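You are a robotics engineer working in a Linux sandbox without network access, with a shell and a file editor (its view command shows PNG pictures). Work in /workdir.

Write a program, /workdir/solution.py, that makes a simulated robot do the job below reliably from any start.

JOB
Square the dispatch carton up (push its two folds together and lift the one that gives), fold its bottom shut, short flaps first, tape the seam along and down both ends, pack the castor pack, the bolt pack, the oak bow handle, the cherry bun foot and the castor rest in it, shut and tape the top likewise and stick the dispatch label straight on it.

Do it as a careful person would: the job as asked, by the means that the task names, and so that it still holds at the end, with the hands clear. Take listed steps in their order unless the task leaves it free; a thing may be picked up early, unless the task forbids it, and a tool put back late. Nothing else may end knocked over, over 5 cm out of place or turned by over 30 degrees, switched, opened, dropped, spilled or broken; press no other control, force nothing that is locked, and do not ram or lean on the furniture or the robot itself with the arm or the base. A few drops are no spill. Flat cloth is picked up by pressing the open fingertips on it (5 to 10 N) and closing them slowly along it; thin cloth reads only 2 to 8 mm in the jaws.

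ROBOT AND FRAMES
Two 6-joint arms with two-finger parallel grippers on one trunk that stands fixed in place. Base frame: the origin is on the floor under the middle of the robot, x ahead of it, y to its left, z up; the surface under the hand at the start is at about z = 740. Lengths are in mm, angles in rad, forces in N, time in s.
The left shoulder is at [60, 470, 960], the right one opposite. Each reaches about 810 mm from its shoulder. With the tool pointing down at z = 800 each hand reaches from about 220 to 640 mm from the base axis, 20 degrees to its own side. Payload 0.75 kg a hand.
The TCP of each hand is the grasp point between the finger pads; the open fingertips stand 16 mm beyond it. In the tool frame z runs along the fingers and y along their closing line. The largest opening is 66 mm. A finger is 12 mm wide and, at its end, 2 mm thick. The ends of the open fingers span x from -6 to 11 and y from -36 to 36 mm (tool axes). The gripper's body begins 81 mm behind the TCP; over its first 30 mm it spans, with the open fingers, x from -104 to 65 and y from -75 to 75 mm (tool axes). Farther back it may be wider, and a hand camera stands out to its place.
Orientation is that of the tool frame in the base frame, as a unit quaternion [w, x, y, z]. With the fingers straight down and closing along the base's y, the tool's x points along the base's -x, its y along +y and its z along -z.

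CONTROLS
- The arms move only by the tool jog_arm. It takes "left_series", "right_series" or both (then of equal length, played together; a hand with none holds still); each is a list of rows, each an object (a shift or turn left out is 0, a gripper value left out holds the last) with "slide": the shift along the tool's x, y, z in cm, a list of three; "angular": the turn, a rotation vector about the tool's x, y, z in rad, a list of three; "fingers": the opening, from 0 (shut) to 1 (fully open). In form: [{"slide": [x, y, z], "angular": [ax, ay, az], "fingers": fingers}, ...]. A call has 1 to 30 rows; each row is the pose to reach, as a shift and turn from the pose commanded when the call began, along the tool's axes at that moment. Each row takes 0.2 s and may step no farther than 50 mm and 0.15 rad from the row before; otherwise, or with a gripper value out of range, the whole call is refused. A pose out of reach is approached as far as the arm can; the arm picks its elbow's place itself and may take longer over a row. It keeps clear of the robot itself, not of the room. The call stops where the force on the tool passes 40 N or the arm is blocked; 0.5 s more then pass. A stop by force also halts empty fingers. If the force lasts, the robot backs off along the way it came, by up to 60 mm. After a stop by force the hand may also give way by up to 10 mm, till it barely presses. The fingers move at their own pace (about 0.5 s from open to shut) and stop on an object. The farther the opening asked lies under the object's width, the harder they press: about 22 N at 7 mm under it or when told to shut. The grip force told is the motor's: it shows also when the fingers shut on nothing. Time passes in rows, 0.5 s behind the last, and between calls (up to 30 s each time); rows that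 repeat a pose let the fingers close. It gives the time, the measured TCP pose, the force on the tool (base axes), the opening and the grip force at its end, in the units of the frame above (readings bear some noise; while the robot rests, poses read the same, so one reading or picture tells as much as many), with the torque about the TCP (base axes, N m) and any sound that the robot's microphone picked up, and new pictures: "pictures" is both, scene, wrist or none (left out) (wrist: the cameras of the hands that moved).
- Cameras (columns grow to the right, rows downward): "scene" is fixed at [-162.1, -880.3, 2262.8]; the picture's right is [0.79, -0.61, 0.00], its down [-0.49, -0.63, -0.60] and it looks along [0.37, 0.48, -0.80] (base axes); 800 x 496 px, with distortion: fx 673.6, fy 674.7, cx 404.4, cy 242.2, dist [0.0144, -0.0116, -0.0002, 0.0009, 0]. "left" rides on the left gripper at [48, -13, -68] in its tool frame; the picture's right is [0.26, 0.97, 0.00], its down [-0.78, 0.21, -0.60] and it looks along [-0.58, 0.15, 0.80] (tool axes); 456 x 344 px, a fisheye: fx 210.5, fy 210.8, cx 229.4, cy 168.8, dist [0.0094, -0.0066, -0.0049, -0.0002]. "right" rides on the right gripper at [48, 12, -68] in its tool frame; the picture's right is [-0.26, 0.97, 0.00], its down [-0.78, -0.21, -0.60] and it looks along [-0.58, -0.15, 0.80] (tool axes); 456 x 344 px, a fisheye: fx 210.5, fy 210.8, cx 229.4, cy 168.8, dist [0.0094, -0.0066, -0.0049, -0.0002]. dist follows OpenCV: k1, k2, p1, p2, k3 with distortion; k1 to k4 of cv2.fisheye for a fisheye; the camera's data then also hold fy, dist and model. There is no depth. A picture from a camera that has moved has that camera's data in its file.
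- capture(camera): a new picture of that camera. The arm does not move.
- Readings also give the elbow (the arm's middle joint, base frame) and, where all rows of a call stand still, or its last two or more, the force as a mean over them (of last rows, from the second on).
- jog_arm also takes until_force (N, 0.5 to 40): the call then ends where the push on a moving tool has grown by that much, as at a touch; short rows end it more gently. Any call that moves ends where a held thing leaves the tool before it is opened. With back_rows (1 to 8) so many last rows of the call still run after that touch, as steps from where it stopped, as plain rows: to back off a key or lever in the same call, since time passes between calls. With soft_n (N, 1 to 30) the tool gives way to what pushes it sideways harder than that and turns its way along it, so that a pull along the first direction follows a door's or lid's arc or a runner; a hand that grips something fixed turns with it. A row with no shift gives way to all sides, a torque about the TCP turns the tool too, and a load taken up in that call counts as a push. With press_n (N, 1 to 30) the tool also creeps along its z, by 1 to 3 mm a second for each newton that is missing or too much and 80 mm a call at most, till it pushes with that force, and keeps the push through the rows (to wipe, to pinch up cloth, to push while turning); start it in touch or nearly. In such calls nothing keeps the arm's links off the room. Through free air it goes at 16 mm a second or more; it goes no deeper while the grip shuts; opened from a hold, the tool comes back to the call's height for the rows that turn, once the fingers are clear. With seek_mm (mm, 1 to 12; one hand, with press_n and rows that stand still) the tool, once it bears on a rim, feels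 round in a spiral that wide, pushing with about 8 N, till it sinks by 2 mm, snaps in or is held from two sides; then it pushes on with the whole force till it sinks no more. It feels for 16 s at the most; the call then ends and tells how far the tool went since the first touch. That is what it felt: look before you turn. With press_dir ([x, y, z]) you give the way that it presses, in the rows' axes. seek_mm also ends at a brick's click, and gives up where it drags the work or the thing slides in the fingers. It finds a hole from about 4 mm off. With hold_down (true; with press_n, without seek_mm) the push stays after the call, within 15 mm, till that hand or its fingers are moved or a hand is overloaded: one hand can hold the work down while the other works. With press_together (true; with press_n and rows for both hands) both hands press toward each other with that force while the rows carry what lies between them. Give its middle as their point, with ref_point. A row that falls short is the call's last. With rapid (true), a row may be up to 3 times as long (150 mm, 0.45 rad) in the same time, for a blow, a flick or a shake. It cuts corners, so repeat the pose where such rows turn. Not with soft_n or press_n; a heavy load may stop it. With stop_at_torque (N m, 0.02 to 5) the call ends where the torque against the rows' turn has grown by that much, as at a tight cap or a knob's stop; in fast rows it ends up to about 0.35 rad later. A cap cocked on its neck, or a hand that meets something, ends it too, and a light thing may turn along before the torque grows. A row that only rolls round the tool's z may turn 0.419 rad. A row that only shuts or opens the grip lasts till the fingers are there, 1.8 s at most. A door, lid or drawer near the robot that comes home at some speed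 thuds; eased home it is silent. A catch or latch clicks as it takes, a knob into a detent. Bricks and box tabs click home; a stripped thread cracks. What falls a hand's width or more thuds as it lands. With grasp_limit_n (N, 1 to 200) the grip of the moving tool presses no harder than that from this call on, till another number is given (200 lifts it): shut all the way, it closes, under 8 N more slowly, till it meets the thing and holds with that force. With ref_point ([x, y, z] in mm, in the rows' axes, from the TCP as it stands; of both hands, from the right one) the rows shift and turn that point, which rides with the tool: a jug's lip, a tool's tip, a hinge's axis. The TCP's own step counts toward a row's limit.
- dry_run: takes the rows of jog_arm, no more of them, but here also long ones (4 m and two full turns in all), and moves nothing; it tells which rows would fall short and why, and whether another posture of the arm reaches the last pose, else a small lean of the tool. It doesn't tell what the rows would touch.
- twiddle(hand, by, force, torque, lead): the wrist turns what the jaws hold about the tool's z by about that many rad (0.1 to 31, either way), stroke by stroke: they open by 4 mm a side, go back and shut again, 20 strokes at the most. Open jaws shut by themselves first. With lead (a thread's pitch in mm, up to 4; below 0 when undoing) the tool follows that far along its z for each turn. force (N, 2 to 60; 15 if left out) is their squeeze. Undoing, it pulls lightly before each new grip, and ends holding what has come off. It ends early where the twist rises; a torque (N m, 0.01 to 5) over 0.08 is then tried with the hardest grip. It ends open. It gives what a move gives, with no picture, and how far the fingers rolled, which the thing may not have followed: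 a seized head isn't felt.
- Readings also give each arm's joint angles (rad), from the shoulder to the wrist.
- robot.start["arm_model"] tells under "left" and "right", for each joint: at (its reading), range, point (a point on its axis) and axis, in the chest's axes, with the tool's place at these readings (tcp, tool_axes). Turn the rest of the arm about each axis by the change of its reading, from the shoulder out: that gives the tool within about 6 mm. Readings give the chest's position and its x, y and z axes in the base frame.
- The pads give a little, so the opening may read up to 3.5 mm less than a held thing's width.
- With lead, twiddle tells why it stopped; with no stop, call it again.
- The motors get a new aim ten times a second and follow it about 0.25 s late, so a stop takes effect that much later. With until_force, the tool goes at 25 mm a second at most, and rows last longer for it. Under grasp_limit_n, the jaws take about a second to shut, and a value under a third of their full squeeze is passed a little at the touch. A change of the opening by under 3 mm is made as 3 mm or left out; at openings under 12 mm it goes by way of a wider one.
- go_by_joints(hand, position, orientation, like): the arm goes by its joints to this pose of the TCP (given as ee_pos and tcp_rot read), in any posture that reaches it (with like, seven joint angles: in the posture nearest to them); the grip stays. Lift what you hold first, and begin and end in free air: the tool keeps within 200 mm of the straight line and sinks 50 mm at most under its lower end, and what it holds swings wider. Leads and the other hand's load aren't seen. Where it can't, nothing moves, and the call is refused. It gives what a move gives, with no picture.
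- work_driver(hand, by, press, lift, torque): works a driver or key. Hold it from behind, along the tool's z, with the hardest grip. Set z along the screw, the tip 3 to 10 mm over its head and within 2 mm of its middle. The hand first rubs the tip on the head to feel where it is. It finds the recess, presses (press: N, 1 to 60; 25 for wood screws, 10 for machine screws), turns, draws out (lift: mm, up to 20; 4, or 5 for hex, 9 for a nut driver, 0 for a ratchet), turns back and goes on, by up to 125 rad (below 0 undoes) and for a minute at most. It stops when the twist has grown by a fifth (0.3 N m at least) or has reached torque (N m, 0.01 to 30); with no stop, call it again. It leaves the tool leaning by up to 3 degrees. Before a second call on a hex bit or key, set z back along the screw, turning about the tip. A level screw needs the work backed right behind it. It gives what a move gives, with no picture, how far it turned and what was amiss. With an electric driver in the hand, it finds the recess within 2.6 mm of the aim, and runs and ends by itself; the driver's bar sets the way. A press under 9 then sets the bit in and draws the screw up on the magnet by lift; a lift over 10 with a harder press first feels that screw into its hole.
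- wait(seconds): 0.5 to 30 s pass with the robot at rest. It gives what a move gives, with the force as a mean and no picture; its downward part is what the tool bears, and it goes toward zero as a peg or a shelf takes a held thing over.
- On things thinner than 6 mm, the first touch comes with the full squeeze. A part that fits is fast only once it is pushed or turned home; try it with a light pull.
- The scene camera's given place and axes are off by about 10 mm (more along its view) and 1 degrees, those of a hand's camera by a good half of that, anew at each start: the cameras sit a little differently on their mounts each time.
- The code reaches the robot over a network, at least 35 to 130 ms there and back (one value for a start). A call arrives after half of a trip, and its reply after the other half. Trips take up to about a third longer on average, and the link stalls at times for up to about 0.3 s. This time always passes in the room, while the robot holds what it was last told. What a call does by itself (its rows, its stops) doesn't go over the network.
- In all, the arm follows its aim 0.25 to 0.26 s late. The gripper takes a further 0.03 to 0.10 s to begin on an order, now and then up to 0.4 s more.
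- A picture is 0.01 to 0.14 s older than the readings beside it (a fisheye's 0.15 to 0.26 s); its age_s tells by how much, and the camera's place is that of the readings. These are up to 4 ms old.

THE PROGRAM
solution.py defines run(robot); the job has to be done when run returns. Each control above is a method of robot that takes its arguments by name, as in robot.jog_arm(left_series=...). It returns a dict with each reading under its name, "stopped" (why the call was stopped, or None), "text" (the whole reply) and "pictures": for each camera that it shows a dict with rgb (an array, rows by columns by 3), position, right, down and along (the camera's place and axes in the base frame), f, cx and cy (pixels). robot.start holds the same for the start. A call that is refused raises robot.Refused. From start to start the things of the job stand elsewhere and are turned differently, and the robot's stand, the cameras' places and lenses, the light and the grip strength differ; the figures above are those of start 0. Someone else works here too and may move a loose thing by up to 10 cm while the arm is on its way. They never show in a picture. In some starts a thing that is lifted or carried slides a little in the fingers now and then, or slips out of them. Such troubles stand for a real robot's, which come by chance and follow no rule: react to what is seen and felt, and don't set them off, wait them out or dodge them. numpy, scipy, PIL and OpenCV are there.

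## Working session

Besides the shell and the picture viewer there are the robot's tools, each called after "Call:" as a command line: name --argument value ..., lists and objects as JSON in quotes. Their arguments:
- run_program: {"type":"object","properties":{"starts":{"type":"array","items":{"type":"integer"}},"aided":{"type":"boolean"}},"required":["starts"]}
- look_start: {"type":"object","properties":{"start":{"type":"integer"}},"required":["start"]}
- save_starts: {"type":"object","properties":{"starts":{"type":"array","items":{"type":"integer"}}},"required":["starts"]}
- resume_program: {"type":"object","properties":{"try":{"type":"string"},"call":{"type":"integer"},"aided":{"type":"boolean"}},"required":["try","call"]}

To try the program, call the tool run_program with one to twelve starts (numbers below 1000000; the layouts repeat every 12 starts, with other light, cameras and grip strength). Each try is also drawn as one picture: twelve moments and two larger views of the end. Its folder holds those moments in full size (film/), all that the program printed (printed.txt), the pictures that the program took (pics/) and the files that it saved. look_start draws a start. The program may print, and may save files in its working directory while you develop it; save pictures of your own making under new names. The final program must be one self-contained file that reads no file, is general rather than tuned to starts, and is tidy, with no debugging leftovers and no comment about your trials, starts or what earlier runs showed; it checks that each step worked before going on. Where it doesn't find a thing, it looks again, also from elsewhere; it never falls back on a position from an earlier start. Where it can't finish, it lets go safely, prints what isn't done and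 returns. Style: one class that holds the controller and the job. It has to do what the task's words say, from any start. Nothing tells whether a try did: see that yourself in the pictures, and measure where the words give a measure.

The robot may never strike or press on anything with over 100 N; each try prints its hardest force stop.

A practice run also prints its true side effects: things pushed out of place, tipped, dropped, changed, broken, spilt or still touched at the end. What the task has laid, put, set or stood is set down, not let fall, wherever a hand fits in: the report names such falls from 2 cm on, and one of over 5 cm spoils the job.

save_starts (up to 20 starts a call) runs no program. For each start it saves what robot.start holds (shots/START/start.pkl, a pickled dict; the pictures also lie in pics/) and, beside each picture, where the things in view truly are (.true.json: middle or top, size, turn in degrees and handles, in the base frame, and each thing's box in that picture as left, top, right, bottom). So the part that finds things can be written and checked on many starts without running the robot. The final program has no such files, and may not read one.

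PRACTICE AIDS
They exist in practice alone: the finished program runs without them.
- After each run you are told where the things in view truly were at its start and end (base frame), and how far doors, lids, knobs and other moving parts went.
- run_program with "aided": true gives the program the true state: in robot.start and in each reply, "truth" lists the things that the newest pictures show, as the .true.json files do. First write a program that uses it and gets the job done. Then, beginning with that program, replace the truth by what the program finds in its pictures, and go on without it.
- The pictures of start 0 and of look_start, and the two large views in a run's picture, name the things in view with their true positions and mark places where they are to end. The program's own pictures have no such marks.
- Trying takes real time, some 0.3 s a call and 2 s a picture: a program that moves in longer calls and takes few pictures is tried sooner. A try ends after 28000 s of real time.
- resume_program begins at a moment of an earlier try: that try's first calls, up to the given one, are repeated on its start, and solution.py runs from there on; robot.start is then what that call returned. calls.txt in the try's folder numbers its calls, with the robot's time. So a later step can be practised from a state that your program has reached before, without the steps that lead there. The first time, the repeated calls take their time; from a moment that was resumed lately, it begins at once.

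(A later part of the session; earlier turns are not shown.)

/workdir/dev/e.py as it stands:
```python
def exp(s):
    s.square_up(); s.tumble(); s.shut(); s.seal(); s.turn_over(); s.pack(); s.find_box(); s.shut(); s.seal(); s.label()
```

Call:
run_program --starts '[1,3,5,7]' --aided true

```text
start 1: the program ran to its end; ended at 13 s after 11 calls; force stops 0; side effects: none; picture: runs/070_start1/film.png
truly, at the start (base frame, mm): dispatch carton middle [424.0, 24.0, 742.0], turned -74.0 degrees; castor pack middle [605.0, 327.0, 757.0], turned 137.0 degrees; dispatch carton inside top [381.0, 11.0, 828.0], turned -74.0 degrees; bolt pack middle [493.0, 248.0, 755.0], turned 21.0 degrees; oak bow handle middle [442.0, 413.0, 755.0], turned 50.0 degrees; cherry bun foot middle [310.0, 375.0, 759.0], turned -11.0 degrees; castor rest middle [387.0, 275.0, 749.0], turned 28.0 degrees; dispatch label middle [418.0, -533.0, 815.0], turned -76.0 degrees; dispatch carton front bottom flap middle [334.0, -3.0, 742.0], turned to 0.0 degrees (shut 90.0, open 0.0); dispatch carton back bottom flap middle [382.0, -166.0, 752.0], turned to 0.0 degrees (shut 90.0, open 0.0); dispatch carton left bottom flap middle [328.0, 32.0, 749.0], turned to 0.0 degrees (shut 90.0, open 0.0); dispatch carton back wall middle [472.0, -139.0, 752.0], turned to 178.0 degrees (shut 90.0, open 0.0); dispatch carton left wall middle [414.0, 58.0, 749.0], turned to 2.0 degrees (shut 90.0, open 0.0); dispatch carton front top flap middle [514.0, 50.0, 742.0], turned to 0.0 degrees (shut 90.0, open 0.0); dispatch carton left top flap middle [500.0, 83.0, 749.0], turned to 0.0 degrees (shut 90.0, open 0.0); dispatch carton back top flap middle [562.0, -112.0, 752.0],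 turned to 0.0 degrees (shut 90.0, open 0.0)
truly, at the end (base frame, mm): castor pack middle [605.0, 327.0, 757.0], turned 137.0 degrees; dispatch carton inside top [381.0, 11.0, 828.0], turned -74.0 degrees; bolt pack middle [493.0, 248.0, 755.0], turned 21.0 degrees; oak bow handle middle [442.0, 413.0, 755.0], turned 50.0 degrees; cherry bun foot middle [310.0, 375.0, 759.0], turned -11.0 degrees; castor rest middle [387.0, 275.0, 749.0], turned 28.0 degrees; dispatch label middle [418.0, -533.0, 815.0], turned -76.0 degrees; dispatch carton right bottom flap middle [396.0, -198.0, 745.0], turned to -0.0 degrees (shut 90.0, open 0.0); dispatch carton back bottom flap middle [382.0, -166.0, 752.0], turned to 0.0 degrees (shut 90.0, open 0.0); dispatch carton back wall middle [472.0, -139.0, 752.0], turned to 178.0 degrees (shut 90.0, open 0.0); red tape gun middle [490.0, -340.0, 769.0], turned 2.0 degrees; dispatch carton back top flap middle [562.0, -112.0, 752.0], turned to 0.0 degrees (shut 90.0, open 0.0); dispatch carton left wall middle [414.0, 58.0, 749.0], turned to 2.0 degrees (shut 90.0, open 0.0); dispatch carton left bottom flap middle [328.0, 32.0, 749.0], turned to 0.0 degrees (shut 90.0, open 0.0); dispatch carton front bottom flap middle [334.0, -3.0, 742.0], turned to 0.0 degrees (shut 90.0, open 0.0); dispatch carton left top flap middle [500.0, 83.0, 749.0], turned to 0.0 degrees (shut 90.0, open 0.0)
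truly, parts that move: dispatch carton front bottom flap turns from 90 (shut) to 0 (open) degrees: 0 at the start, 0 to 0 on the way, 0 at the end; dispatch carton back bottom flap turns from 90 (shut) to 0 (open) degrees: 0 at the start, 0 to 0 on the way, 0 at the end; dispatch carton left bottom flap turns from 90 (shut) to 0 (open) degrees: 0 at the start, 0 to 0 on the way, 0 at the end; dispatch carton back wall turns from 90 (shut) to 0 (open) degrees: 178 at the start, 178 to 178 on the way, 178 at the end; dispatch carton left wall turns from 90 (shut) to 0 (open) degrees: 2 at the start, 2 to 2 on the way, 2 at the end; dispatch carton front top flap turns from 90 (shut) to 0 (open) degrees: 0 at the start, 0 to 0 on the way, 0 at the end; dispatch carton left top flap turns from 90 (shut) to 0 (open) degrees: 0 at the start, 0 to 0 on the way, 0 at the end; dispatch carton back top flap turns from 90 (shut) to 0 (open) degrees: 0 at the start, 0 to 0 on the way, 0 at the end

start 3: the program ran to its end; ended at 13 s after 11 calls; force stops 0; side effects: none; picture: runs/070_start3/film.png
truly, at the start (base frame, mm): dispatch carton middle [491.0, 16.0, 742.0], turned -111.0 degrees; castor pack middle [646.0, 286.0, 757.0], turned -155.0 degrees; dispatch carton inside top [449.0, 32.0, 828.0], turned -111.0 degrees; bolt pack middle [469.0, 292.0, 755.0], turned 47.0 degrees; oak bow handle middle [533.0, 409.0, 755.0], turned 169.0 degrees; cherry bun foot middle [372.0, 220.0, 759.0], turned -95.0 degrees; castor rest middle [377.0, 318.0, 749.0], turned 26.0 degrees; dispatch label middle [580.0, -527.0, 815.0], turned -94.0 degrees; dispatch carton back bottom flap middle [342.0, -108.0, 752.0], turned to 0.0 degrees (shut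 90.0, open 0.0); dispatch carton back wall middle [429.0, -142.0, 752.0], turned to 178.0 degrees (shut 90.0, open 0.0); dispatch carton front bottom flap middle [403.0, 50.0, 742.0], turned to 0.0 degrees (shut 90.0, open 0.0); dispatch carton back top flap middle [517.0, -176.0, 752.0], turned to 0.0 degrees (shut 90.0, open 0.0); dispatch carton left bottom flap middle [420.0, 81.0, 749.0], turned to 0.0 degrees (shut 90.0, open 0.0); dispatch carton left wall middle [503.0, 49.0, 749.0], turned to 2.0 degrees (shut 90.0, open 0.0); dispatch carton front top flap middle [578.0, -18.0, 742.0], turned to 0.0 degrees (shut 90.0, open 0.0); dispatch carton left top flap middle [587.0, 16.0, 749.0], turned to 0.0 degrees (shut 90.0, open 0.0)
truly, at the end (base frame, mm): dispatch carton middle [491.0, 16.0, 742.0], turned -111.0 degrees; castor pack middle [646.0, 286.0, 757.0], turned -155.0 degrees; dispatch carton inside top [449.0, 32.0, 828.0], turned -111.0 degrees; bolt pack middle [469.0, 292.0, 755.0], turned 47.0 degrees; oak bow handle middle [533.0, 409.0, 755.0], turned 169.0 degrees; cherry bun foot middle [372.0, 220.0, 759.0], turned -95.0 degrees; castor rest middle [377.0, 318.0, 749.0], turned 26.0 degrees; dispatch label middle [580.0, -527.0, 815.0], turned -94.0 degrees; dispatch carton right wall middle [416.0, -175.0, 745.0], turned to 2.0 degrees (shut 90.0, open 0.0); dispatch carton right top flap middle [500.0, -208.0, 745.0], turned to -0.0 degrees (shut 90.0, open 0.0); dispatch carton back wall middle [429.0, -142.0, 752.0], turned to 178.0 degrees (shut 90.0, open 0.0); dispatch carton back top flap middle [517.0, -176.0, 752.0], turned to 0.0 degrees (shut 90.0, open 0.0); dispatch carton right bottom flap middle [333.0, -142.0, 745.0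], turned to -0.0 degrees (shut 90.0, open 0.0); dispatch carton back bottom flap middle [342.0, -108.0, 752.0], turned to 0.0 degrees (shut 90.0, open 0.0); red tape gun middle [560.0, -361.0, 769.0], turned 5.0 degrees; dispatch carton left bottom flap middle [420.0, 81.0, 749.0], turned to 0.0 degrees (shut 90.0, open 0.0)
truly, parts that move: dispatch carton back bottom flap turns from 90 (shut) to 0 (open) degrees: 0 at the start, 0 to 0 on the way, 0 at the end; dispatch carton back wall turns from 90 (shut) to 0 (open) degrees: 178 at the start, 178 to 178 on the way, 178 at the end; dispatch carton front bottom flap turns from 90 (shut) to 0 (open) degrees: 0 at the start, 0 to 0 on the way, 0 at the end; dispatch carton back top flap turns from 90 (shut) to 0 (open) degrees: 0 at the start, 0 to 0 on the way, 0 at the end; dispatch carton left bottom flap turns from 90 (shut) to 0 (open) degrees: 0 at the start, 0 to 0 on the way, 0 at the end; dispatch carton left wall turns from 90 (shut) to 0 (open) degrees: 2 at the start, 2 to 2 on the way, 2 at the end; dispatch carton front top flap turns from 90 (shut) to 0 (open) degrees: 0 at the start, 0 to 0 on the way, 0 at the end; dispatch carton left top flap turns from 90 (shut) to 0 (open) degrees: 0 at the start, 0 to 0 on the way, 0 at the end

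start 5: the program ran to its end; ended at 13 s after 11 calls; force stops 0; side effects: none; picture: runs/070_start5/film.png
truly, at the start (base frame, mm): dispatch carton middle [445.0, 53.0, 742.0], turned -92.0 degrees; castor pack middle [416.0, 231.0, 757.0], turned 28.0 degrees; dispatch carton inside top [401.0, 55.0, 828.0], turned -92.0 degrees; bolt pack middle [571.0, 263.0, 755.0], turned 15.0 degrees; oak bow handle middle [515.0, 415.0, 755.0], turned -36.0 degrees; cherry bun foot middle [645.0, 377.0, 759.0], turned -87.0 degrees; castor rest middle [375.0, 312.0, 749.0], turned -89.0 degrees; dispatch label middle [630.0, -521.0, 815.0], turned -92.0 degrees; dispatch carton back bottom flap middle [344.0, -113.0, 752.0], turned to 0.0 degrees (shut 90.0, open 0.0); dispatch carton front bottom flap middle [352.0, 57.0, 742.0], turned to 0.0 degrees (shut 90.0, open 0.0); dispatch carton left bottom flap middle [357.0, 92.0, 749.0], turned to 0.0 degrees (shut 90.0, open 0.0); dispatch carton back wall middle [438.0, -117.0, 752.0], turned to 178.0 degrees (shut 90.0, open 0.0); dispatch carton left wall middle [447.0, 88.0, 749.0], turned to 2.0 degrees (shut 90.0, open 0.0); dispatch carton back top flap middle [532.0, -121.0, 752.0], turned to 0.0 degrees (shut 90.0, open 0.0); dispatch carton front top flap middle [539.0, 49.0, 742.0], turned to 0.0 degrees (shut 90.0, open 0.0); dispatch carton left top flap middle [537.0, 84.0, 749.0], turned to 0.0 degrees (shut 90.0, open 0.0)
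truly, at the end (base frame, mm): dispatch carton middle [445.0, 53.0, 742.0], turned -92.0 degrees; castor pack middle [416.0, 231.0, 757.0], turned 28.0 degrees; dispatch carton inside top [401.0, 55.0, 828.0], turned -92.0 degrees; bolt pack middle [571.0, 263.0, 755.0], turned 15.0 degrees; oak bow handle middle [515.0, 415.0, 755.0], turned -36.0 degrees; cherry bun foot middle [645.0, 377.0, 759.0], turned -87.0 degrees; castor rest middle [375.0, 312.0, 749.0], turned -89.0 degrees; dispatch label middle [630.0, -521.0, 815.0], turned -92.0 degrees; dispatch carton right wall middle [436.0, -152.0, 745.0], turned to 2.0 degrees (shut 90.0, open 0.0); red tape gun middle [510.0, -318.0, 769.0], turned 3.0 degrees; dispatch carton back wall middle [438.0, -117.0, 752.0], turned to 178.0 degrees (shut 90.0, open 0.0); dispatch carton right bottom flap middle [347.0, -148.0, 745.0], turned to -0.0 degrees (shut 90.0, open 0.0); dispatch carton back top flap middle [532.0, -121.0, 752.0], turned to 0.0 degrees (shut 90.0, open 0.0); dispatch carton back bottom flap middle [344.0, -113.0, 752.0], turned to 0.0 degrees (shut 90.0, open 0.0); dispatch carton left bottom flap middle [357.0, 92.0, 749.0], turned to 0.0 degrees (shut 90.0, open 0.0); dispatch carton front bottom flap middle [352.0, 57.0, 742.0], turned to 0.0 degrees (shut 90.0, open 0.0)
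truly, parts that move: dispatch carton back bottom flap turns from 90 (shut) to 0 (open) degrees: 0 at the start, 0 to 0 on the way, 0 at the end; dispatch carton front bottom flap turns from 90 (shut) to 0 (open) degrees: 0 at the start, 0 to 0 on the way, 0 at the end; dispatch carton left bottom flap turns from 90 (shut) to 0 (open) degrees: 0 at the start, 0 to 0 on the way, 0 at the end; dispatch carton back wall turns from 90 (shut) to 0 (open) degrees: 178 at the start, 178 to 178 on the way, 178 at the end; dispatch carton left wall turns from 90 (shut) to 0 (open) degrees: 2 at the start, 2 to 2 on the way, 2 at the end; dispatch carton back top flap turns from 90 (shut) to 0 (open) degrees: 0 at the start, 0 to 0 on the way, 0 at the end; dispatch carton front top flap turns from 90 (shut) to 0 (open) degrees: 0 at the start, 0 to 0 on the way, 0 at the end; dispatch carton left top flap turns from 90 (shut) to 0 (open) degrees: 0 at the start, 0 to 0 on the way, 0 at the end

start 7: the program ran to its end; ended at 14 s after 11 calls; force stops 0; side effects: none; picture: runs/070_start7/film.png
truly, at the start (base frame, mm): dispatch carton middle [386.0, 64.0, 742.0], turned -89.0 degrees; castor pack middle [464.0, 357.0, 757.0], turned 163.0 degrees; dispatch carton inside top [342.0, 64.0, 828.0], turned -89.0 degrees; bolt pack middle [363.0, 249.0, 755.0], turned 115.0 degrees; oak bow handle middle [298.0, 413.0, 755.0], turned -171.0 degrees; cherry bun foot middle [489.0, 244.0, 759.0], turned -170.0 degrees; castor rest middle [571.0, 243.0, 749.0], turned 67.0 degrees; dispatch label middle [606.0, -395.0, 815.0], turned -95.0 degrees; dispatch carton back wall middle [389.0, -105.0, 752.0], turned to 178.0 degrees (shut 90.0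, open 0.0); dispatch carton back bottom flap middle [295.0, -107.0, 752.0], turned to 0.0 degrees (shut 90.0, open 0.0); dispatch carton front bottom flap middle [292.0, 63.0, 742.0], turned to 0.0 degrees (shut 90.0, open 0.0); dispatch carton left wall middle [386.0, 100.0, 749.0], turned to 2.0 degrees (shut 90.0, open 0.0); dispatch carton left bottom flap middle [296.0, 98.0, 749.0], turned to 0.0 degrees (shut 90.0, open 0.0); dispatch carton back top flap middle [482.0, -104.0, 752.0], turned to 0.0 degrees (shut 90.0, open 0.0); dispatch carton front top flap middle [480.0, 66.0, 742.0], turned to 0.0 degrees (shut 90.0, open 0.0); dispatch carton left top flap middle [476.0, 101.0, 749.0], turned to 0.0 degrees (shut 90.0, open 0.0)
truly, at the end (base frame, mm): castor pack middle [464.0, 357.0, 757.0], turned 163.0 degrees; dispatch carton inside top [342.0, 64.0, 828.0], turned -89.0 degrees; bolt pack middle [363.0, 249.0, 755.0], turned 115.0 degrees; oak bow handle middle [298.0, 413.0, 755.0], turned -171.0 degrees; cherry bun foot middle [489.0, 244.0, 759.0], turned -170.0 degrees; castor rest middle [571.0, 243.0, 749.0], turned 67.0 degrees; dispatch label middle [606.0, -395.0, 815.0], turned -95.0 degrees; red tape gun middle [392.0, -321.0, 769.0], turned -9.0 degrees; dispatch carton right wall middle [389.0, -141.0, 745.0], turned to 2.0 degrees (shut 90.0, open 0.0); dispatch carton back wall middle [389.0, -105.0, 752.0], turned to 178.0 degrees (shut 90.0, open 0.0); dispatch carton back top flap middle [482.0, -104.0, 752.0], turned to 0.0 degrees (shut 90.0, open 0.0); dispatch carton right bottom flap middle [299.0, -142.0, 745.0], turned to -0.0 degrees (shut 90.0, open 0.0); dispatch carton back bottom flap middle [295.0, -107.0, 752.0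], turned to 0.0 degrees (shut 90.0, open 0.0); dispatch carton left wall middle [386.0, 100.0, 749.0], turned to 2.0 degrees (shut 90.0, open 0.0); dispatch carton left bottom flap middle [296.0, 98.0, 749.0], turned to 0.0 degrees (shut 90.0, open 0.0); dispatch carton front bottom flap middle [292.0, 63.0, 742.0], turned to 0.0 degrees (shut 90.0, open 0.0)
truly, parts that move: dispatch carton back wall turns from 90 (shut) to 0 (open) degrees: 178 at the start, 178 to 178 on the way, 178 at the end; dispatch carton back bottom flap turns from 90 (shut) to 0 (open) degrees: 0 at the start, 0 to 0 on the way, 0 at the end; dispatch carton front bottom flap turns from 90 (shut) to 0 (open) degrees: 0 at the start, 0 to 0 on the way, 0 at the end; dispatch carton left wall turns from 90 (shut) to 0 (open) degrees: 2 at the start, 2 to 2 on the way, 2 at the end; dispatch carton left bottom flap turns from 90 (shut) to 0 (open) degrees: 0 at the start, 0 to 0 on the way, 0 at the end; dispatch carton back top flap turns from 90 (shut) to 0 (open) degrees: 0 at the start, 0 to 0 on the way, 0 at the end; dispatch carton front top flap turns from 90 (shut) to 0 (open) degrees: 0 at the start, 0 to 0 on the way, 0 at the end; dispatch carton left top flap turns from 90 (shut) to 0 (open) degrees: 0 at the start, 0 to 0 on the way, 0 at the end
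```

```bash
cd /workdir; for d in $(ls -d runs/* | tail -4); do echo "== $d"; dev/lg $d | cut -c1-200 | head -50; done
```

```text
== runs/070_start1
Traceback run:1576 exp:1477 g:1571 square_up:959 calibrate:1516 calibrate:792 swing:634 Trouble('the left hand cannot reach [502 161 971]')
real 21 s, sim 13 s
== runs/070_start3
Traceback run:1576 exp:1477 g:1571 square_up:959 calibrate:1516 calibrate:792 swing:634 Trouble('the right hand cannot reach [500 -181 955]')
real 22 s, sim 12 s
== runs/070_start5
Traceback run:1576 exp:1477 g:1571 square_up:959 calibrate:1516 calibrate:792 swing:634 Trouble('the left hand cannot reach [504 164 968]')
real 24 s, sim 13 s
== runs/070_start7
Traceback run:1576 exp:1477 g:1571 square_up:959 calibrate:1516 calibrate:792 swing:634 Trouble('the left hand cannot reach [489 164 969]')
real 23 s, sim 14 s
```

```bash
cd /workdir && ls dev && wc -l dev/p?.py dev/e0.py dev/e.py dev/zdev.py && cat dev/p0.py
```

```text
L
core.py
e.py
e0.py
e1.py
e_full.py
e_gun.py
e_tape.py
end.py
film.py
fit1.py
fit2.py
fitk.py
guns.pkl
last.py
lay.py
lg
lib.py
mall
mk.sh
mock.py
mont.py
p0.py
p1.py
p2.py
p3.py
p4.py
p5.py
p6.py
p7.py
p8.py
rec.py
resume.txt
scan.py
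vlib.py
zdev.py
  429 dev/p0.py
  255 dev/p1.py
  161 dev/p2.py
  123 dev/p3.py
  125 dev/p4.py
  122 dev/p5.py
  147 dev/p6.py
   59 dev/p7.py
   27 dev/p8.py
   27 dev/e0.py
    2 dev/e.py
  101 dev/zdev.py
 1578 total
"""Square up, tape, pack, close and label a dispatch carton with two soft arms."""
from typing import NamedTuple

import cv2
import numpy as np
from scipy.ndimage import gaussian_filter, map_coordinates
from scipy.optimize import least_squares
from scipy.spatial.transform import Rotation


# ---------------------------------------------------------------- geometry (mm, degrees)

def vec(*a):
    return np.array(a, float)


def norm(v):
    return float(np.linalg.norm(v))


def unit(v):
    return np.asarray(v, float) / norm(v)


def sind(d):
    return np.sin(np.radians(d))


def cosd(d):
    return np.cos(np.radians(d))


def wrap(a, period=360.0):
    return (a + period / 2) % period - period / 2


def heading(v):
    return float(np.degrees(np.arctan2(v[1], v[0])))


def rot(v):
    """Rotation matrix of a rotation vector in radians."""
    return cv2.Rodrigues(np.asarray(v, float))[0]


def rotvec(R):
    return Rotation.from_matrix(R).as_rotvec()


def Rx(d):
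    return rot([np.radians(d), 0, 0])


def Ry(d):
    return rot([0, np.radians(d), 0])


def Rz(d):
    return rot([0, 0, np.radians(d)])


def axes(z, y):
    """Orientation with this z axis and its y axis as near to y as can be."""
    z = unit(z)
    y = unit(y - z * np.dot(y, z))
    return np.column_stack([np.cross(y, z), y, z])


X, Y, Z = np.eye(3)
DOWN = axes(-Z, Y)
TABLE = 740.0


def leaning(head, lean, roll=0):
    """Tool tipped from straight down toward a heading; at roll 0 its camera is underneath."""
    return Rz(head) @ Ry(-lean) @ DOWN @ Rz(roll)


# ---------------------------------------------------------------- the arms

HANDS = ("left", "right")
SIDE = {"left": 1, "right": -1}
UPPER_ARM, FOREARM, HAND, ELBOW_BEND, TIP = 305.9, 300.0, 200.0, 0.1965, 16.0
FULL_OPEN = 66.0
JOINT_LOW = vec(-3.054, -1.815, 0.3, -3.054, -1.833, -3.054)
JOINT_HIGH = vec(3.054, 1.222, 3.107, 3.054, 2.199, 3.054)
STIFFNESS = vec(72, 250, 227, 70, 160, 22)                  # N m / rad
FRICTION = np.radians([0.25, 0.6, 0.58, 0.25, 0.18, 0.4])   # lag behind the command
SAG = np.radians([0, 0.13, 0.15, 0.85, 0.5, 0])             # per N m of own weight
FLEX = np.radians([0, 0, 0, 1.1, 0.5, 0])                   # per N m, unseen by the motors
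HAND_OUTLINE = np.array([(x, y * s, z) for s in (-1, 1) for x, y, z in (
    (0, 36, 16), (0, 45, -35), (0, 75, -81), (0, 75, -115), (-104, 25, -81), (-104, 25, -125),
    (65, 25, -65), (65, 25, -110), (0, 35, -200))], float)


def shoulder(hand):
    return vec(60, 470 * SIDE[hand], 960)


def forward(hand, q):
    """TCP, tool axes, Jacobian (m, rad) and the joint torques of the arm's own weight."""
    s, base = -SIDE[hand], shoulder(hand)
    waist = rot([0, 0, s * q[0]])
    elbow = base + waist @ rot([0, q[1] + ELBOW_BEND, 0])[:, 2] * UPPER_ARM
    fore = waist @ rot([0, q[1] + q[2], 0])
    wrist = elbow + fore[:, 2] * FOREARM
    rolled = fore @ rot([0, 0, s * q[3]])
    bent = rolled @ rot([0, q[4], 0])
    R = bent @ rot([0, 0, s * q[5]])
    p = wrist + HAND * R[:, 2]
    axis = np.array([s * Z, waist[:, 1], waist[:, 1], s * fore[:, 2], rolled[:, 1], s * R[:, 2]])
    pivot = np.array([base, base, elbow, wrist, wrist, wrist])
    lever = np.cross(axis, p - pivot) / 1000
    weight = np.zeros(6)
    for newton, place, n in ((8, (base + elbow) / 2, 2), (9, (elbow + wrist) / 2, 3),
                             (9, wrist + 70 * R[:, 2], 6)):
        arm = (place - pivot[:n]) / 1000
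        weight[:n] -= newton * (axis[:n, 0] * arm[:, 1] - axis[:n, 1] * arm[:, 0])
    return p, R, np.hstack([lever, axis]).T, weight


def inverse(hand, p, R):
    """Joint angles of both wrist postures; none when the pose is out of reach."""
    s = -SIDE[hand]
    w = p - HAND * R[:, 2] - shoulder(hand)
    d = norm(w)
    if not 60 < d < UPPER_ARM + FOREARM - 0.5:
        return []
    yaw, pitch = np.arctan2(w[1], w[0]), np.arctan2(np.hypot(w[0], w[1]), w[2])
    a = pitch - np.arccos((UPPER_ARM ** 2 + d * d - FOREARM ** 2) / (2 * UPPER_ARM * d))
    b = pitch + np.arccos((FOREARM ** 2 + d * d - UPPER_ARM ** 2) / (2 * FOREARM * d))
    M = (rot([0, 0, yaw]) @ rot([0, b, 0])).T @ R
    bend = np.arccos(np.clip(M[2, 2], -1, 1))
    roll, spin = np.arctan2(M[1, 2], M[0, 2]), np.arctan2(M[2, 1], -M[2, 0])
    return [vec(s * yaw, a - ELBOW_BEND, b - a + ELBOW_BEND, s * wrap(roll + k, 2 * np.pi),
                sign * bend, s * wrap(spin + k, 2 * np.pi)) for sign, k in ((1, 0), (-1, np.pi))]


def joint_margin(q):
    return float(np.min(np.minimum(q - JOINT_LOW, JOINT_HIGH - q)))


def gap(points, place, bulk):
    """How far points stay from a block on the table: half length, half width and height."""
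    return np.max(np.abs((points - vec(*place[:2], TABLE)) @ Rz(place[2])) - bulk, 1).min()


def at_tip(p, R, *rest):
    """Waypoint that puts the fingertips, not the TCP, at p."""
    return (p - TIP * R[:, 2], R, *rest)


# ---------------------------------------------------------------- pictures

def project(cam, points):
    """Pixels of points in a fisheye picture; cam holds the lens, the place p and the axes R."""
    c = (np.asarray(points, float) - cam["p"]) @ cam["R"]
    r = np.hypot(c[..., 0], c[..., 1]) + 1e-9
    t = np.minimum(np.arctan2(r, c[..., 2]), 1.5)
    k, t2 = cam["dist"], t * t
    s = np.where(t < 1.3, t * (1 + t2 * (k[0] + t2 * (k[1] + t2 * (k[2] + t2 * k[3])))), 2 * t) / r
    return np.stack([cam["f"] * s * c[..., 0] + cam["cx"], cam["fy"] * s * c[..., 1] + cam["cy"]], -1)


def sample(image, uv, order=1):
    return map_coordinates(image, [uv[..., 1], uv[..., 0]], order=order, cval=0)


def edge_points(edges, spacing):
    """Points, directions and outward normals along edges (from, to, outward)."""
    rows = []
    for a, b, out in edges:
        n = max(2, round(norm(b - a) / spacing))
        rows += [(a + (b - a) * (k + 0.5) / n, unit(b - a), out) for k in range(n)]
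    return tuple(np.array(rows).transpose(1, 0, 2))


def edge_normals(cam, P, T, N):
    u = project(cam, P)
    t = project(cam, P + T) - u
    n = np.stack([-t[..., 1], t[..., 0]], -1) / (np.linalg.norm(t, axis=-1, keepdims=True) + 1e-9)
    return u, n * np.sign(((project(cam, P + N) - u) * n).sum(-1, keepdims=True))


def find_edges(cam, image, mask, P, T, N, reach, least=12):
    """Where the image falls off most steeply, within reach pixels across each edge point."""
    u, n = edge_normals(cam, P, T, N)
    s = np.arange(-reach - 1.5, reach + 1.6, 0.5)
    uv = u[:, None] + s[None, :, None] * n[:, None]
    v, m = sample(image, uv), sample(mask, uv, 0) > 0
    fall = (v[:, :-4] - v[:, 4:]) * (m[:, :-4] & m[:, 4:])
    s = s[2:-2]
    k = np.clip((fall * (1 - 0.3 * (s / reach) ** 2)).argmax(1), 1, len(s) - 2)
    a, b, c = (fall[np.arange(len(k)), k + d] for d in (-1, 0, 1))
    shift = s[k] + np.clip(0.25 * (a - c) / np.minimum(a - 2 * b + c, -1e-6), -0.5, 0.5)
    seen = m[:, m.shape[1] // 2]
    return u + shift[:, None] * n, n, seen & (b > least) & (a > 0) & (c > 0), seen


def fill(cam, solids, grow=0):
    """Mask of convex solids, each given by its corners."""
    mask = np.zeros(cam["rgb"].shape[:2], np.uint8)
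    k = np.linspace(0, 1, 5)[:, None, None, None]
    for corners in solids:
        corners = np.asarray(corners, float)
        uv = project(cam, corners[None, None] * k + corners[None, :, None] * (1 - k)).reshape(-1, 2)
        cv2.fillConvexPoly(mask, cv2.convexHull(np.round(uv * 8).astype(np.int32)), 1, shift=3)
    return cv2.dilate(mask, np.ones((2 * grow + 1,) * 2, np.uint8)) > 0


def nudged(cam, x):
    """The camera shifted by x[:3] mm and turned by x[3:] mrad."""
    return dict(cam, p=cam["p"] + x[:3], R=rot(x[3:] / 1000) @ cam["R"])


def grid(*ranges):
    return np.stack(np.meshgrid(*ranges, indexing="ij"), -1).reshape(-1, len(ranges))


def contrast(cam, image, mask, P, T, N, step):
    """Mean fall of the image across edge points; P may hold many guesses at once."""
    u, n = edge_normals(cam, P, T, N)
    a, b = u - step * n, u + step * n
    return ((sample(image, a) - sample(image, b)) * sample(mask, a, 0) * sample(mask, b, 0)).mean(-1)


def resect(cam, image, mask, model, reaches, spread):
    """Camera pose that lays a model's edges on the picture, its information matrix, and the
    share of the edge points in view that agree."""
    P, T, N = model
    x = np.zeros(6)
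    for reach in reaches:
        U, n, ok, seen = find_edges(nudged(cam, x), image, mask, P, T, N, reach)
        fit = least_squares(
            lambda x: np.r_[((project(nudged(cam, x), P[ok]) - U[ok]) * n[ok]).sum(1), x / spread * reach / 6],
            x, loss="cauchy", f_scale=reach / 5, max_nfev=15)
        x = fit.x
    J = fit.jac[:-6]
    return nudged(cam, x), J.T @ J, np.sum(np.abs(fit.fun[:-6]) < 1) / max(seen.sum(), 40)


def tinted(rgb, tint, blur=0.6):
    """A picture's channels mixed so that one colour stands out."""
    return gaussian_filter(rgb @ vec(*tint), blur)


def outline(cam, solids, spacing):
    """Points on the silhouette of convex solids: the weights that mix the solids' corners into
    them, their directions and their outward normals."""
    def seen(points):
        local = (points - cam["p"]) @ facing
        return local[:, :2] / np.maximum(local[:, 2:], 1)

    corners, first, hulls, rows = np.vstack(solids), 0, [], []
    facing = axes(corners.mean(0) - cam["p"], cam["R"][:, 1])
    for solid in solids:
        hull = first + cv2.convexHull(seen(solid).astype(np.float32), returnPoints=False)[:, 0]
        first += len(solid)
        ring = seen(corners[hull])
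        out = (np.roll(ring, -1, 0) - ring) @ [[0, -1], [1, 0]]
        out /= np.linalg.norm(out, axis=1, keepdims=True) + 1e-9
        hulls.append((out, (out * ring).sum(1)))
        for a, b, normal in zip(hull, np.roll(hull, -1), out):
            n = round(norm(corners[b] - corners[a]) / spacing)
            rows += [(a, b, (k + 0.5) / n, *normal) for k in range(n)]
    rows = np.array(rows)
    A, B = np.eye(first)[rows[:, :2].astype(int).T]
    W, N = A + rows[:, 2:3] * (B - A), rows[:, 3:] @ facing[:, :2].T
    free = np.all([(seen(W @ corners + N * step) @ out.T > limit).any(1)
                   for out, limit in hulls for step in (0.2, 5)], 0)
    T = (B - A) @ corners
    return W[free], (T / np.linalg.norm(T, axis=1, keepdims=True))[free], N[free]


def search(cams, model, x, tint, span, turns):
    """Shift and turn a model (x begins with x, y and turn) till its silhouette roughly fits."""
    shifts = grid(*[np.linspace(-span, span, 13)] * 2, [0])
    images = [tinted(cam["rgb"], tint, 1 + span / 40) for cam in cams]
    best = []
    for turn in turns:
        solids, score = model(x + turn * np.eye(len(x))[2]), 0
        for cam, image in zip(cams, images):
            W, T, N = outline(cam, solids, 6 + span / 5)
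            score += contrast(cam, np.minimum(image, 110), cam["mask"], W @ np.vstack(solids) + shifts[:, None],
                              T, N, 2 + span / 15)
        best.append((score.max(), *shifts[score.argmax(), :2], turn))
    return x + np.r_[max(best)[1:], np.zeros(len(x) - 3)]


def fit(cams, model, x, tint, spread, reaches=(8, 4, 3), spacing=7):
    """Parameters that lay a model's silhouette on the pictures, and the share that agrees."""
    images, start = [tinted(cam["rgb"], tint) for cam in cams], x
    for reach in reaches:
        solids, found, count = model(x), [], 0
        for cam, image in zip(cams, images):
            W, T, N = outline(cam, solids, spacing)
            U, n, ok, seen = find_edges(cam, image, cam["mask"], W @ np.vstack(solids), T, N, reach)
            found.append((cam, W[ok], U[ok], n[ok]))
            count += max(seen.sum(), len(W) / 3)

        def misses(x, found=found):
            corners = np.vstack(model(x))
            return np.concatenate([((project(cam, W @ corners) - U) * n).sum(1) for cam, W, U, n in found])

        x = least_squares(lambda x: np.r_[misses(x), (x - start) / spread], x, loss="cauchy",
                          f_scale=reach / 3, max_nfev=10).x
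    return x, np.sum(np.abs(misses(x)) < 2) / count


# ---------------------------------------------------------------- the things

LENGTH, WIDTH, HEIGHT, FLAP, BOARD = 240.0, 170.0, 101.0, 85.0, 3.5
REACH = 136.0                       # from the walls' middle to the edge of a straight flap
CENTRE_HEIGHT = {0: 53.0, 90: 88.5, 180: REACH, 270: 88.5}      # by the roll about the seam
TAN = (1, 0, -1)
VIEWS = ((320, 170, 1130, 0), (300, 170, 1010, -70), (350, 90, 1040, -45), (500, 220, 1030, -10),
         (430, 290, 960, 10), (460, 280, 1000, 85), (290, 240, 1150, 105))     # eye and heading
MIDDLE = vec(390, -10, 90)          # x, y and heading of the seam where the carton is turned over
BENCH = vec(425, -75, 135)          # and where it is taped


def block(a, b, c):
    return grid([-a / 2, a / 2], [-b / 2, b / 2], [0, c])


def lathe(*rings):
    return np.array([(r * cosd(a), r * sind(a), z) for r, z in rings for a in range(0, 360, 15)])


def lying(shape, x, height=TABLE):
    return [solid @ Rz(x[2]).T + vec(x[0], x[1], height) for solid in shape]


class Item(NamedTuple):
    """A thing to pack: its solids and colour, its place in the carton (along, across, up from the
    floor), and how the hand leans along the seam so that it stays between the short flaps."""
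    name: str
    shape: list
    tint: tuple
    place: tuple
    lean: float = 12

    @property
    def size(self):
        return np.ptp(np.vstack(self.shape), axis=0)

    @property
    def round(self):
        return self.size[0] < 1.2 * self.size[1]


# Tall things stay in the middle, since the short flaps dip into both ends when they are creased.
ITEMS = (Item("castor pack", [block(85, 45, 34)], (-0.7, 1.4, -0.7), (0, -60, 0)),
         Item("bolt pack", [block(75, 48, 30)], (-1, 0, 1), (-6, 2, 0)),
         Item("oak bow handle", [block(110, 14, 12) + 18 * Z, *(block(16, 16, 18) + s * X for s in (-40, 40))],
              TAN, (0, 56, 0)),
         Item("cherry bun foot", [lathe((20, 0), (27, 10), (27, 20), (22, 38))], (1.3, -2, 0.7), (0, 0, 30)),
         Item("castor rest", [lathe((25, 0), (24, 19))], (0.25, 0.25, 0), (68, 0, 0), -15))
FLOOR = 7.5

# The tape gun about the place where it is gripped: ahead, toward the roll's side, and across.
GUN = [lathe((53.8, -22), (53.8, 28.5)) + vec(75, 26, 0), block(127, 19, 34) + vec(-49.5, 0, -17)]
ROLLER = vec(180, -33, 0)
GUN_OUTLINE = np.array([(u, v, w) for u, v in ((191, -44), (75, 79), (130, 27), (20, 27), (-115, 0))
                        for w in (-29, 29)], float)
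LABEL, LABEL_HEIGHT, WHITE = vec(114, 76), 815.0, (0, 0, 0.5)
PINCH, LABEL_ACROSS = 14.0, 43.0    # how far the fingers reach onto it, and its place beside the seam


def gun_solids(x):
    return lying(GUN, x, TABLE + 29)


def label_solids(x):
    return lying([block(*LABEL, 0.5)], x, LABEL_HEIGHT)


def finger_edges():
    edges = []
    for s in (-1, 1):
        edges += [(vec(-1, 33 * s, 16), vec(7, 33 * s, 16), Z)] * 4
        edges += [(vec(-3, 33 * s, 16), vec(-12, 33 * s, -34), -X),
                  (vec(8, 35 * s, 16), vec(20, 46 * s, -34), vec(1, s, 0))]
    return edge_points(edges, 2.6)


def finger_solids(opening):
    rings = [(17, -4, 9, 3), (-40, -14, 24, 17), (-52, -16, 28, 40), (-85, -20, 28, 40)]
    return [[(x, s * (opening / 2 + y), z) for z, x0, x1, thick in pair for x in (x0, x1) for y in (0, thick)]
            for s in (-1, 1) for pair in zip(rings, rings[1:])]


def flat_edges():
    """Outline of the flat carton about the middle of the wall that it lies on."""
    edges = [(vec(-45, 120, 3.5), vec(45, 120, 3.5), Y), (vec(-45, -290, 12), vec(45, -290, 12), -Y)]
    for s in (-1, 1):
        edges += [(vec(136 * s, -285, 13.5), vec(136 * s, -55, 13.5), s * X),
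                  (vec(136 * s, -42, 3.5), vec(136 * s, 115, 3.5), s * X),
                  (vec(55 * s, 118, 3.5), vec(131 * s, 118, 3.5), Y),
                  (vec(55 * s, -288, 13.5), vec(131 * s, -288, 13.5), -Y)]
    return edge_points(edges, 7)


def flat_solids(x):
    return lying([np.array([(a, b, top - c) for a in (-REACH, REACH) for b, top in ((119, 7), (-289, 13.5))
                            for c in (0, 2 * BOARD)])], x)


def carton(x, roll, bends):
    """Solids of the opened carton. x holds x, y, the seam's heading and the angle by which it is
    racked; bends holds the angles of the short and long flaps, of the bottom and of the top."""
    solids = [block(LENGTH + 2 * BOARD, WIDTH + 2 * BOARD, HEIGHT) - HEIGHT / 2 * Z]
    for end, (short, long) in zip((-1, 1), bends):
        flaps = (block(BOARD, WIDTH - 4, FLAP) @ Ry(short) + vec((LENGTH + BOARD) / 2, 0, 47),
                 block(LENGTH - 4, BOARD, FLAP) @ Rx(-long) + vec(0, (WIDTH + BOARD) / 2, 51))
        solids += [flap * (side, side, end) for flap in flaps for side in (-1, 1)]
    shape = Rz(x[2]) @ Rx(roll) @ (np.eye(3) + sind(x[3]) * np.outer(X, Y))
    return [solid @ shape.T + vec(x[0], x[1], TABLE + CENTRE_HEIGHT[roll]) for solid in solids]


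def placed(model, p, R):
    P, T, N = model
    return P @ R.T + p, T @ R.T, N @ R.T


class Trouble(Exception):
    """A step could not be done."""
```

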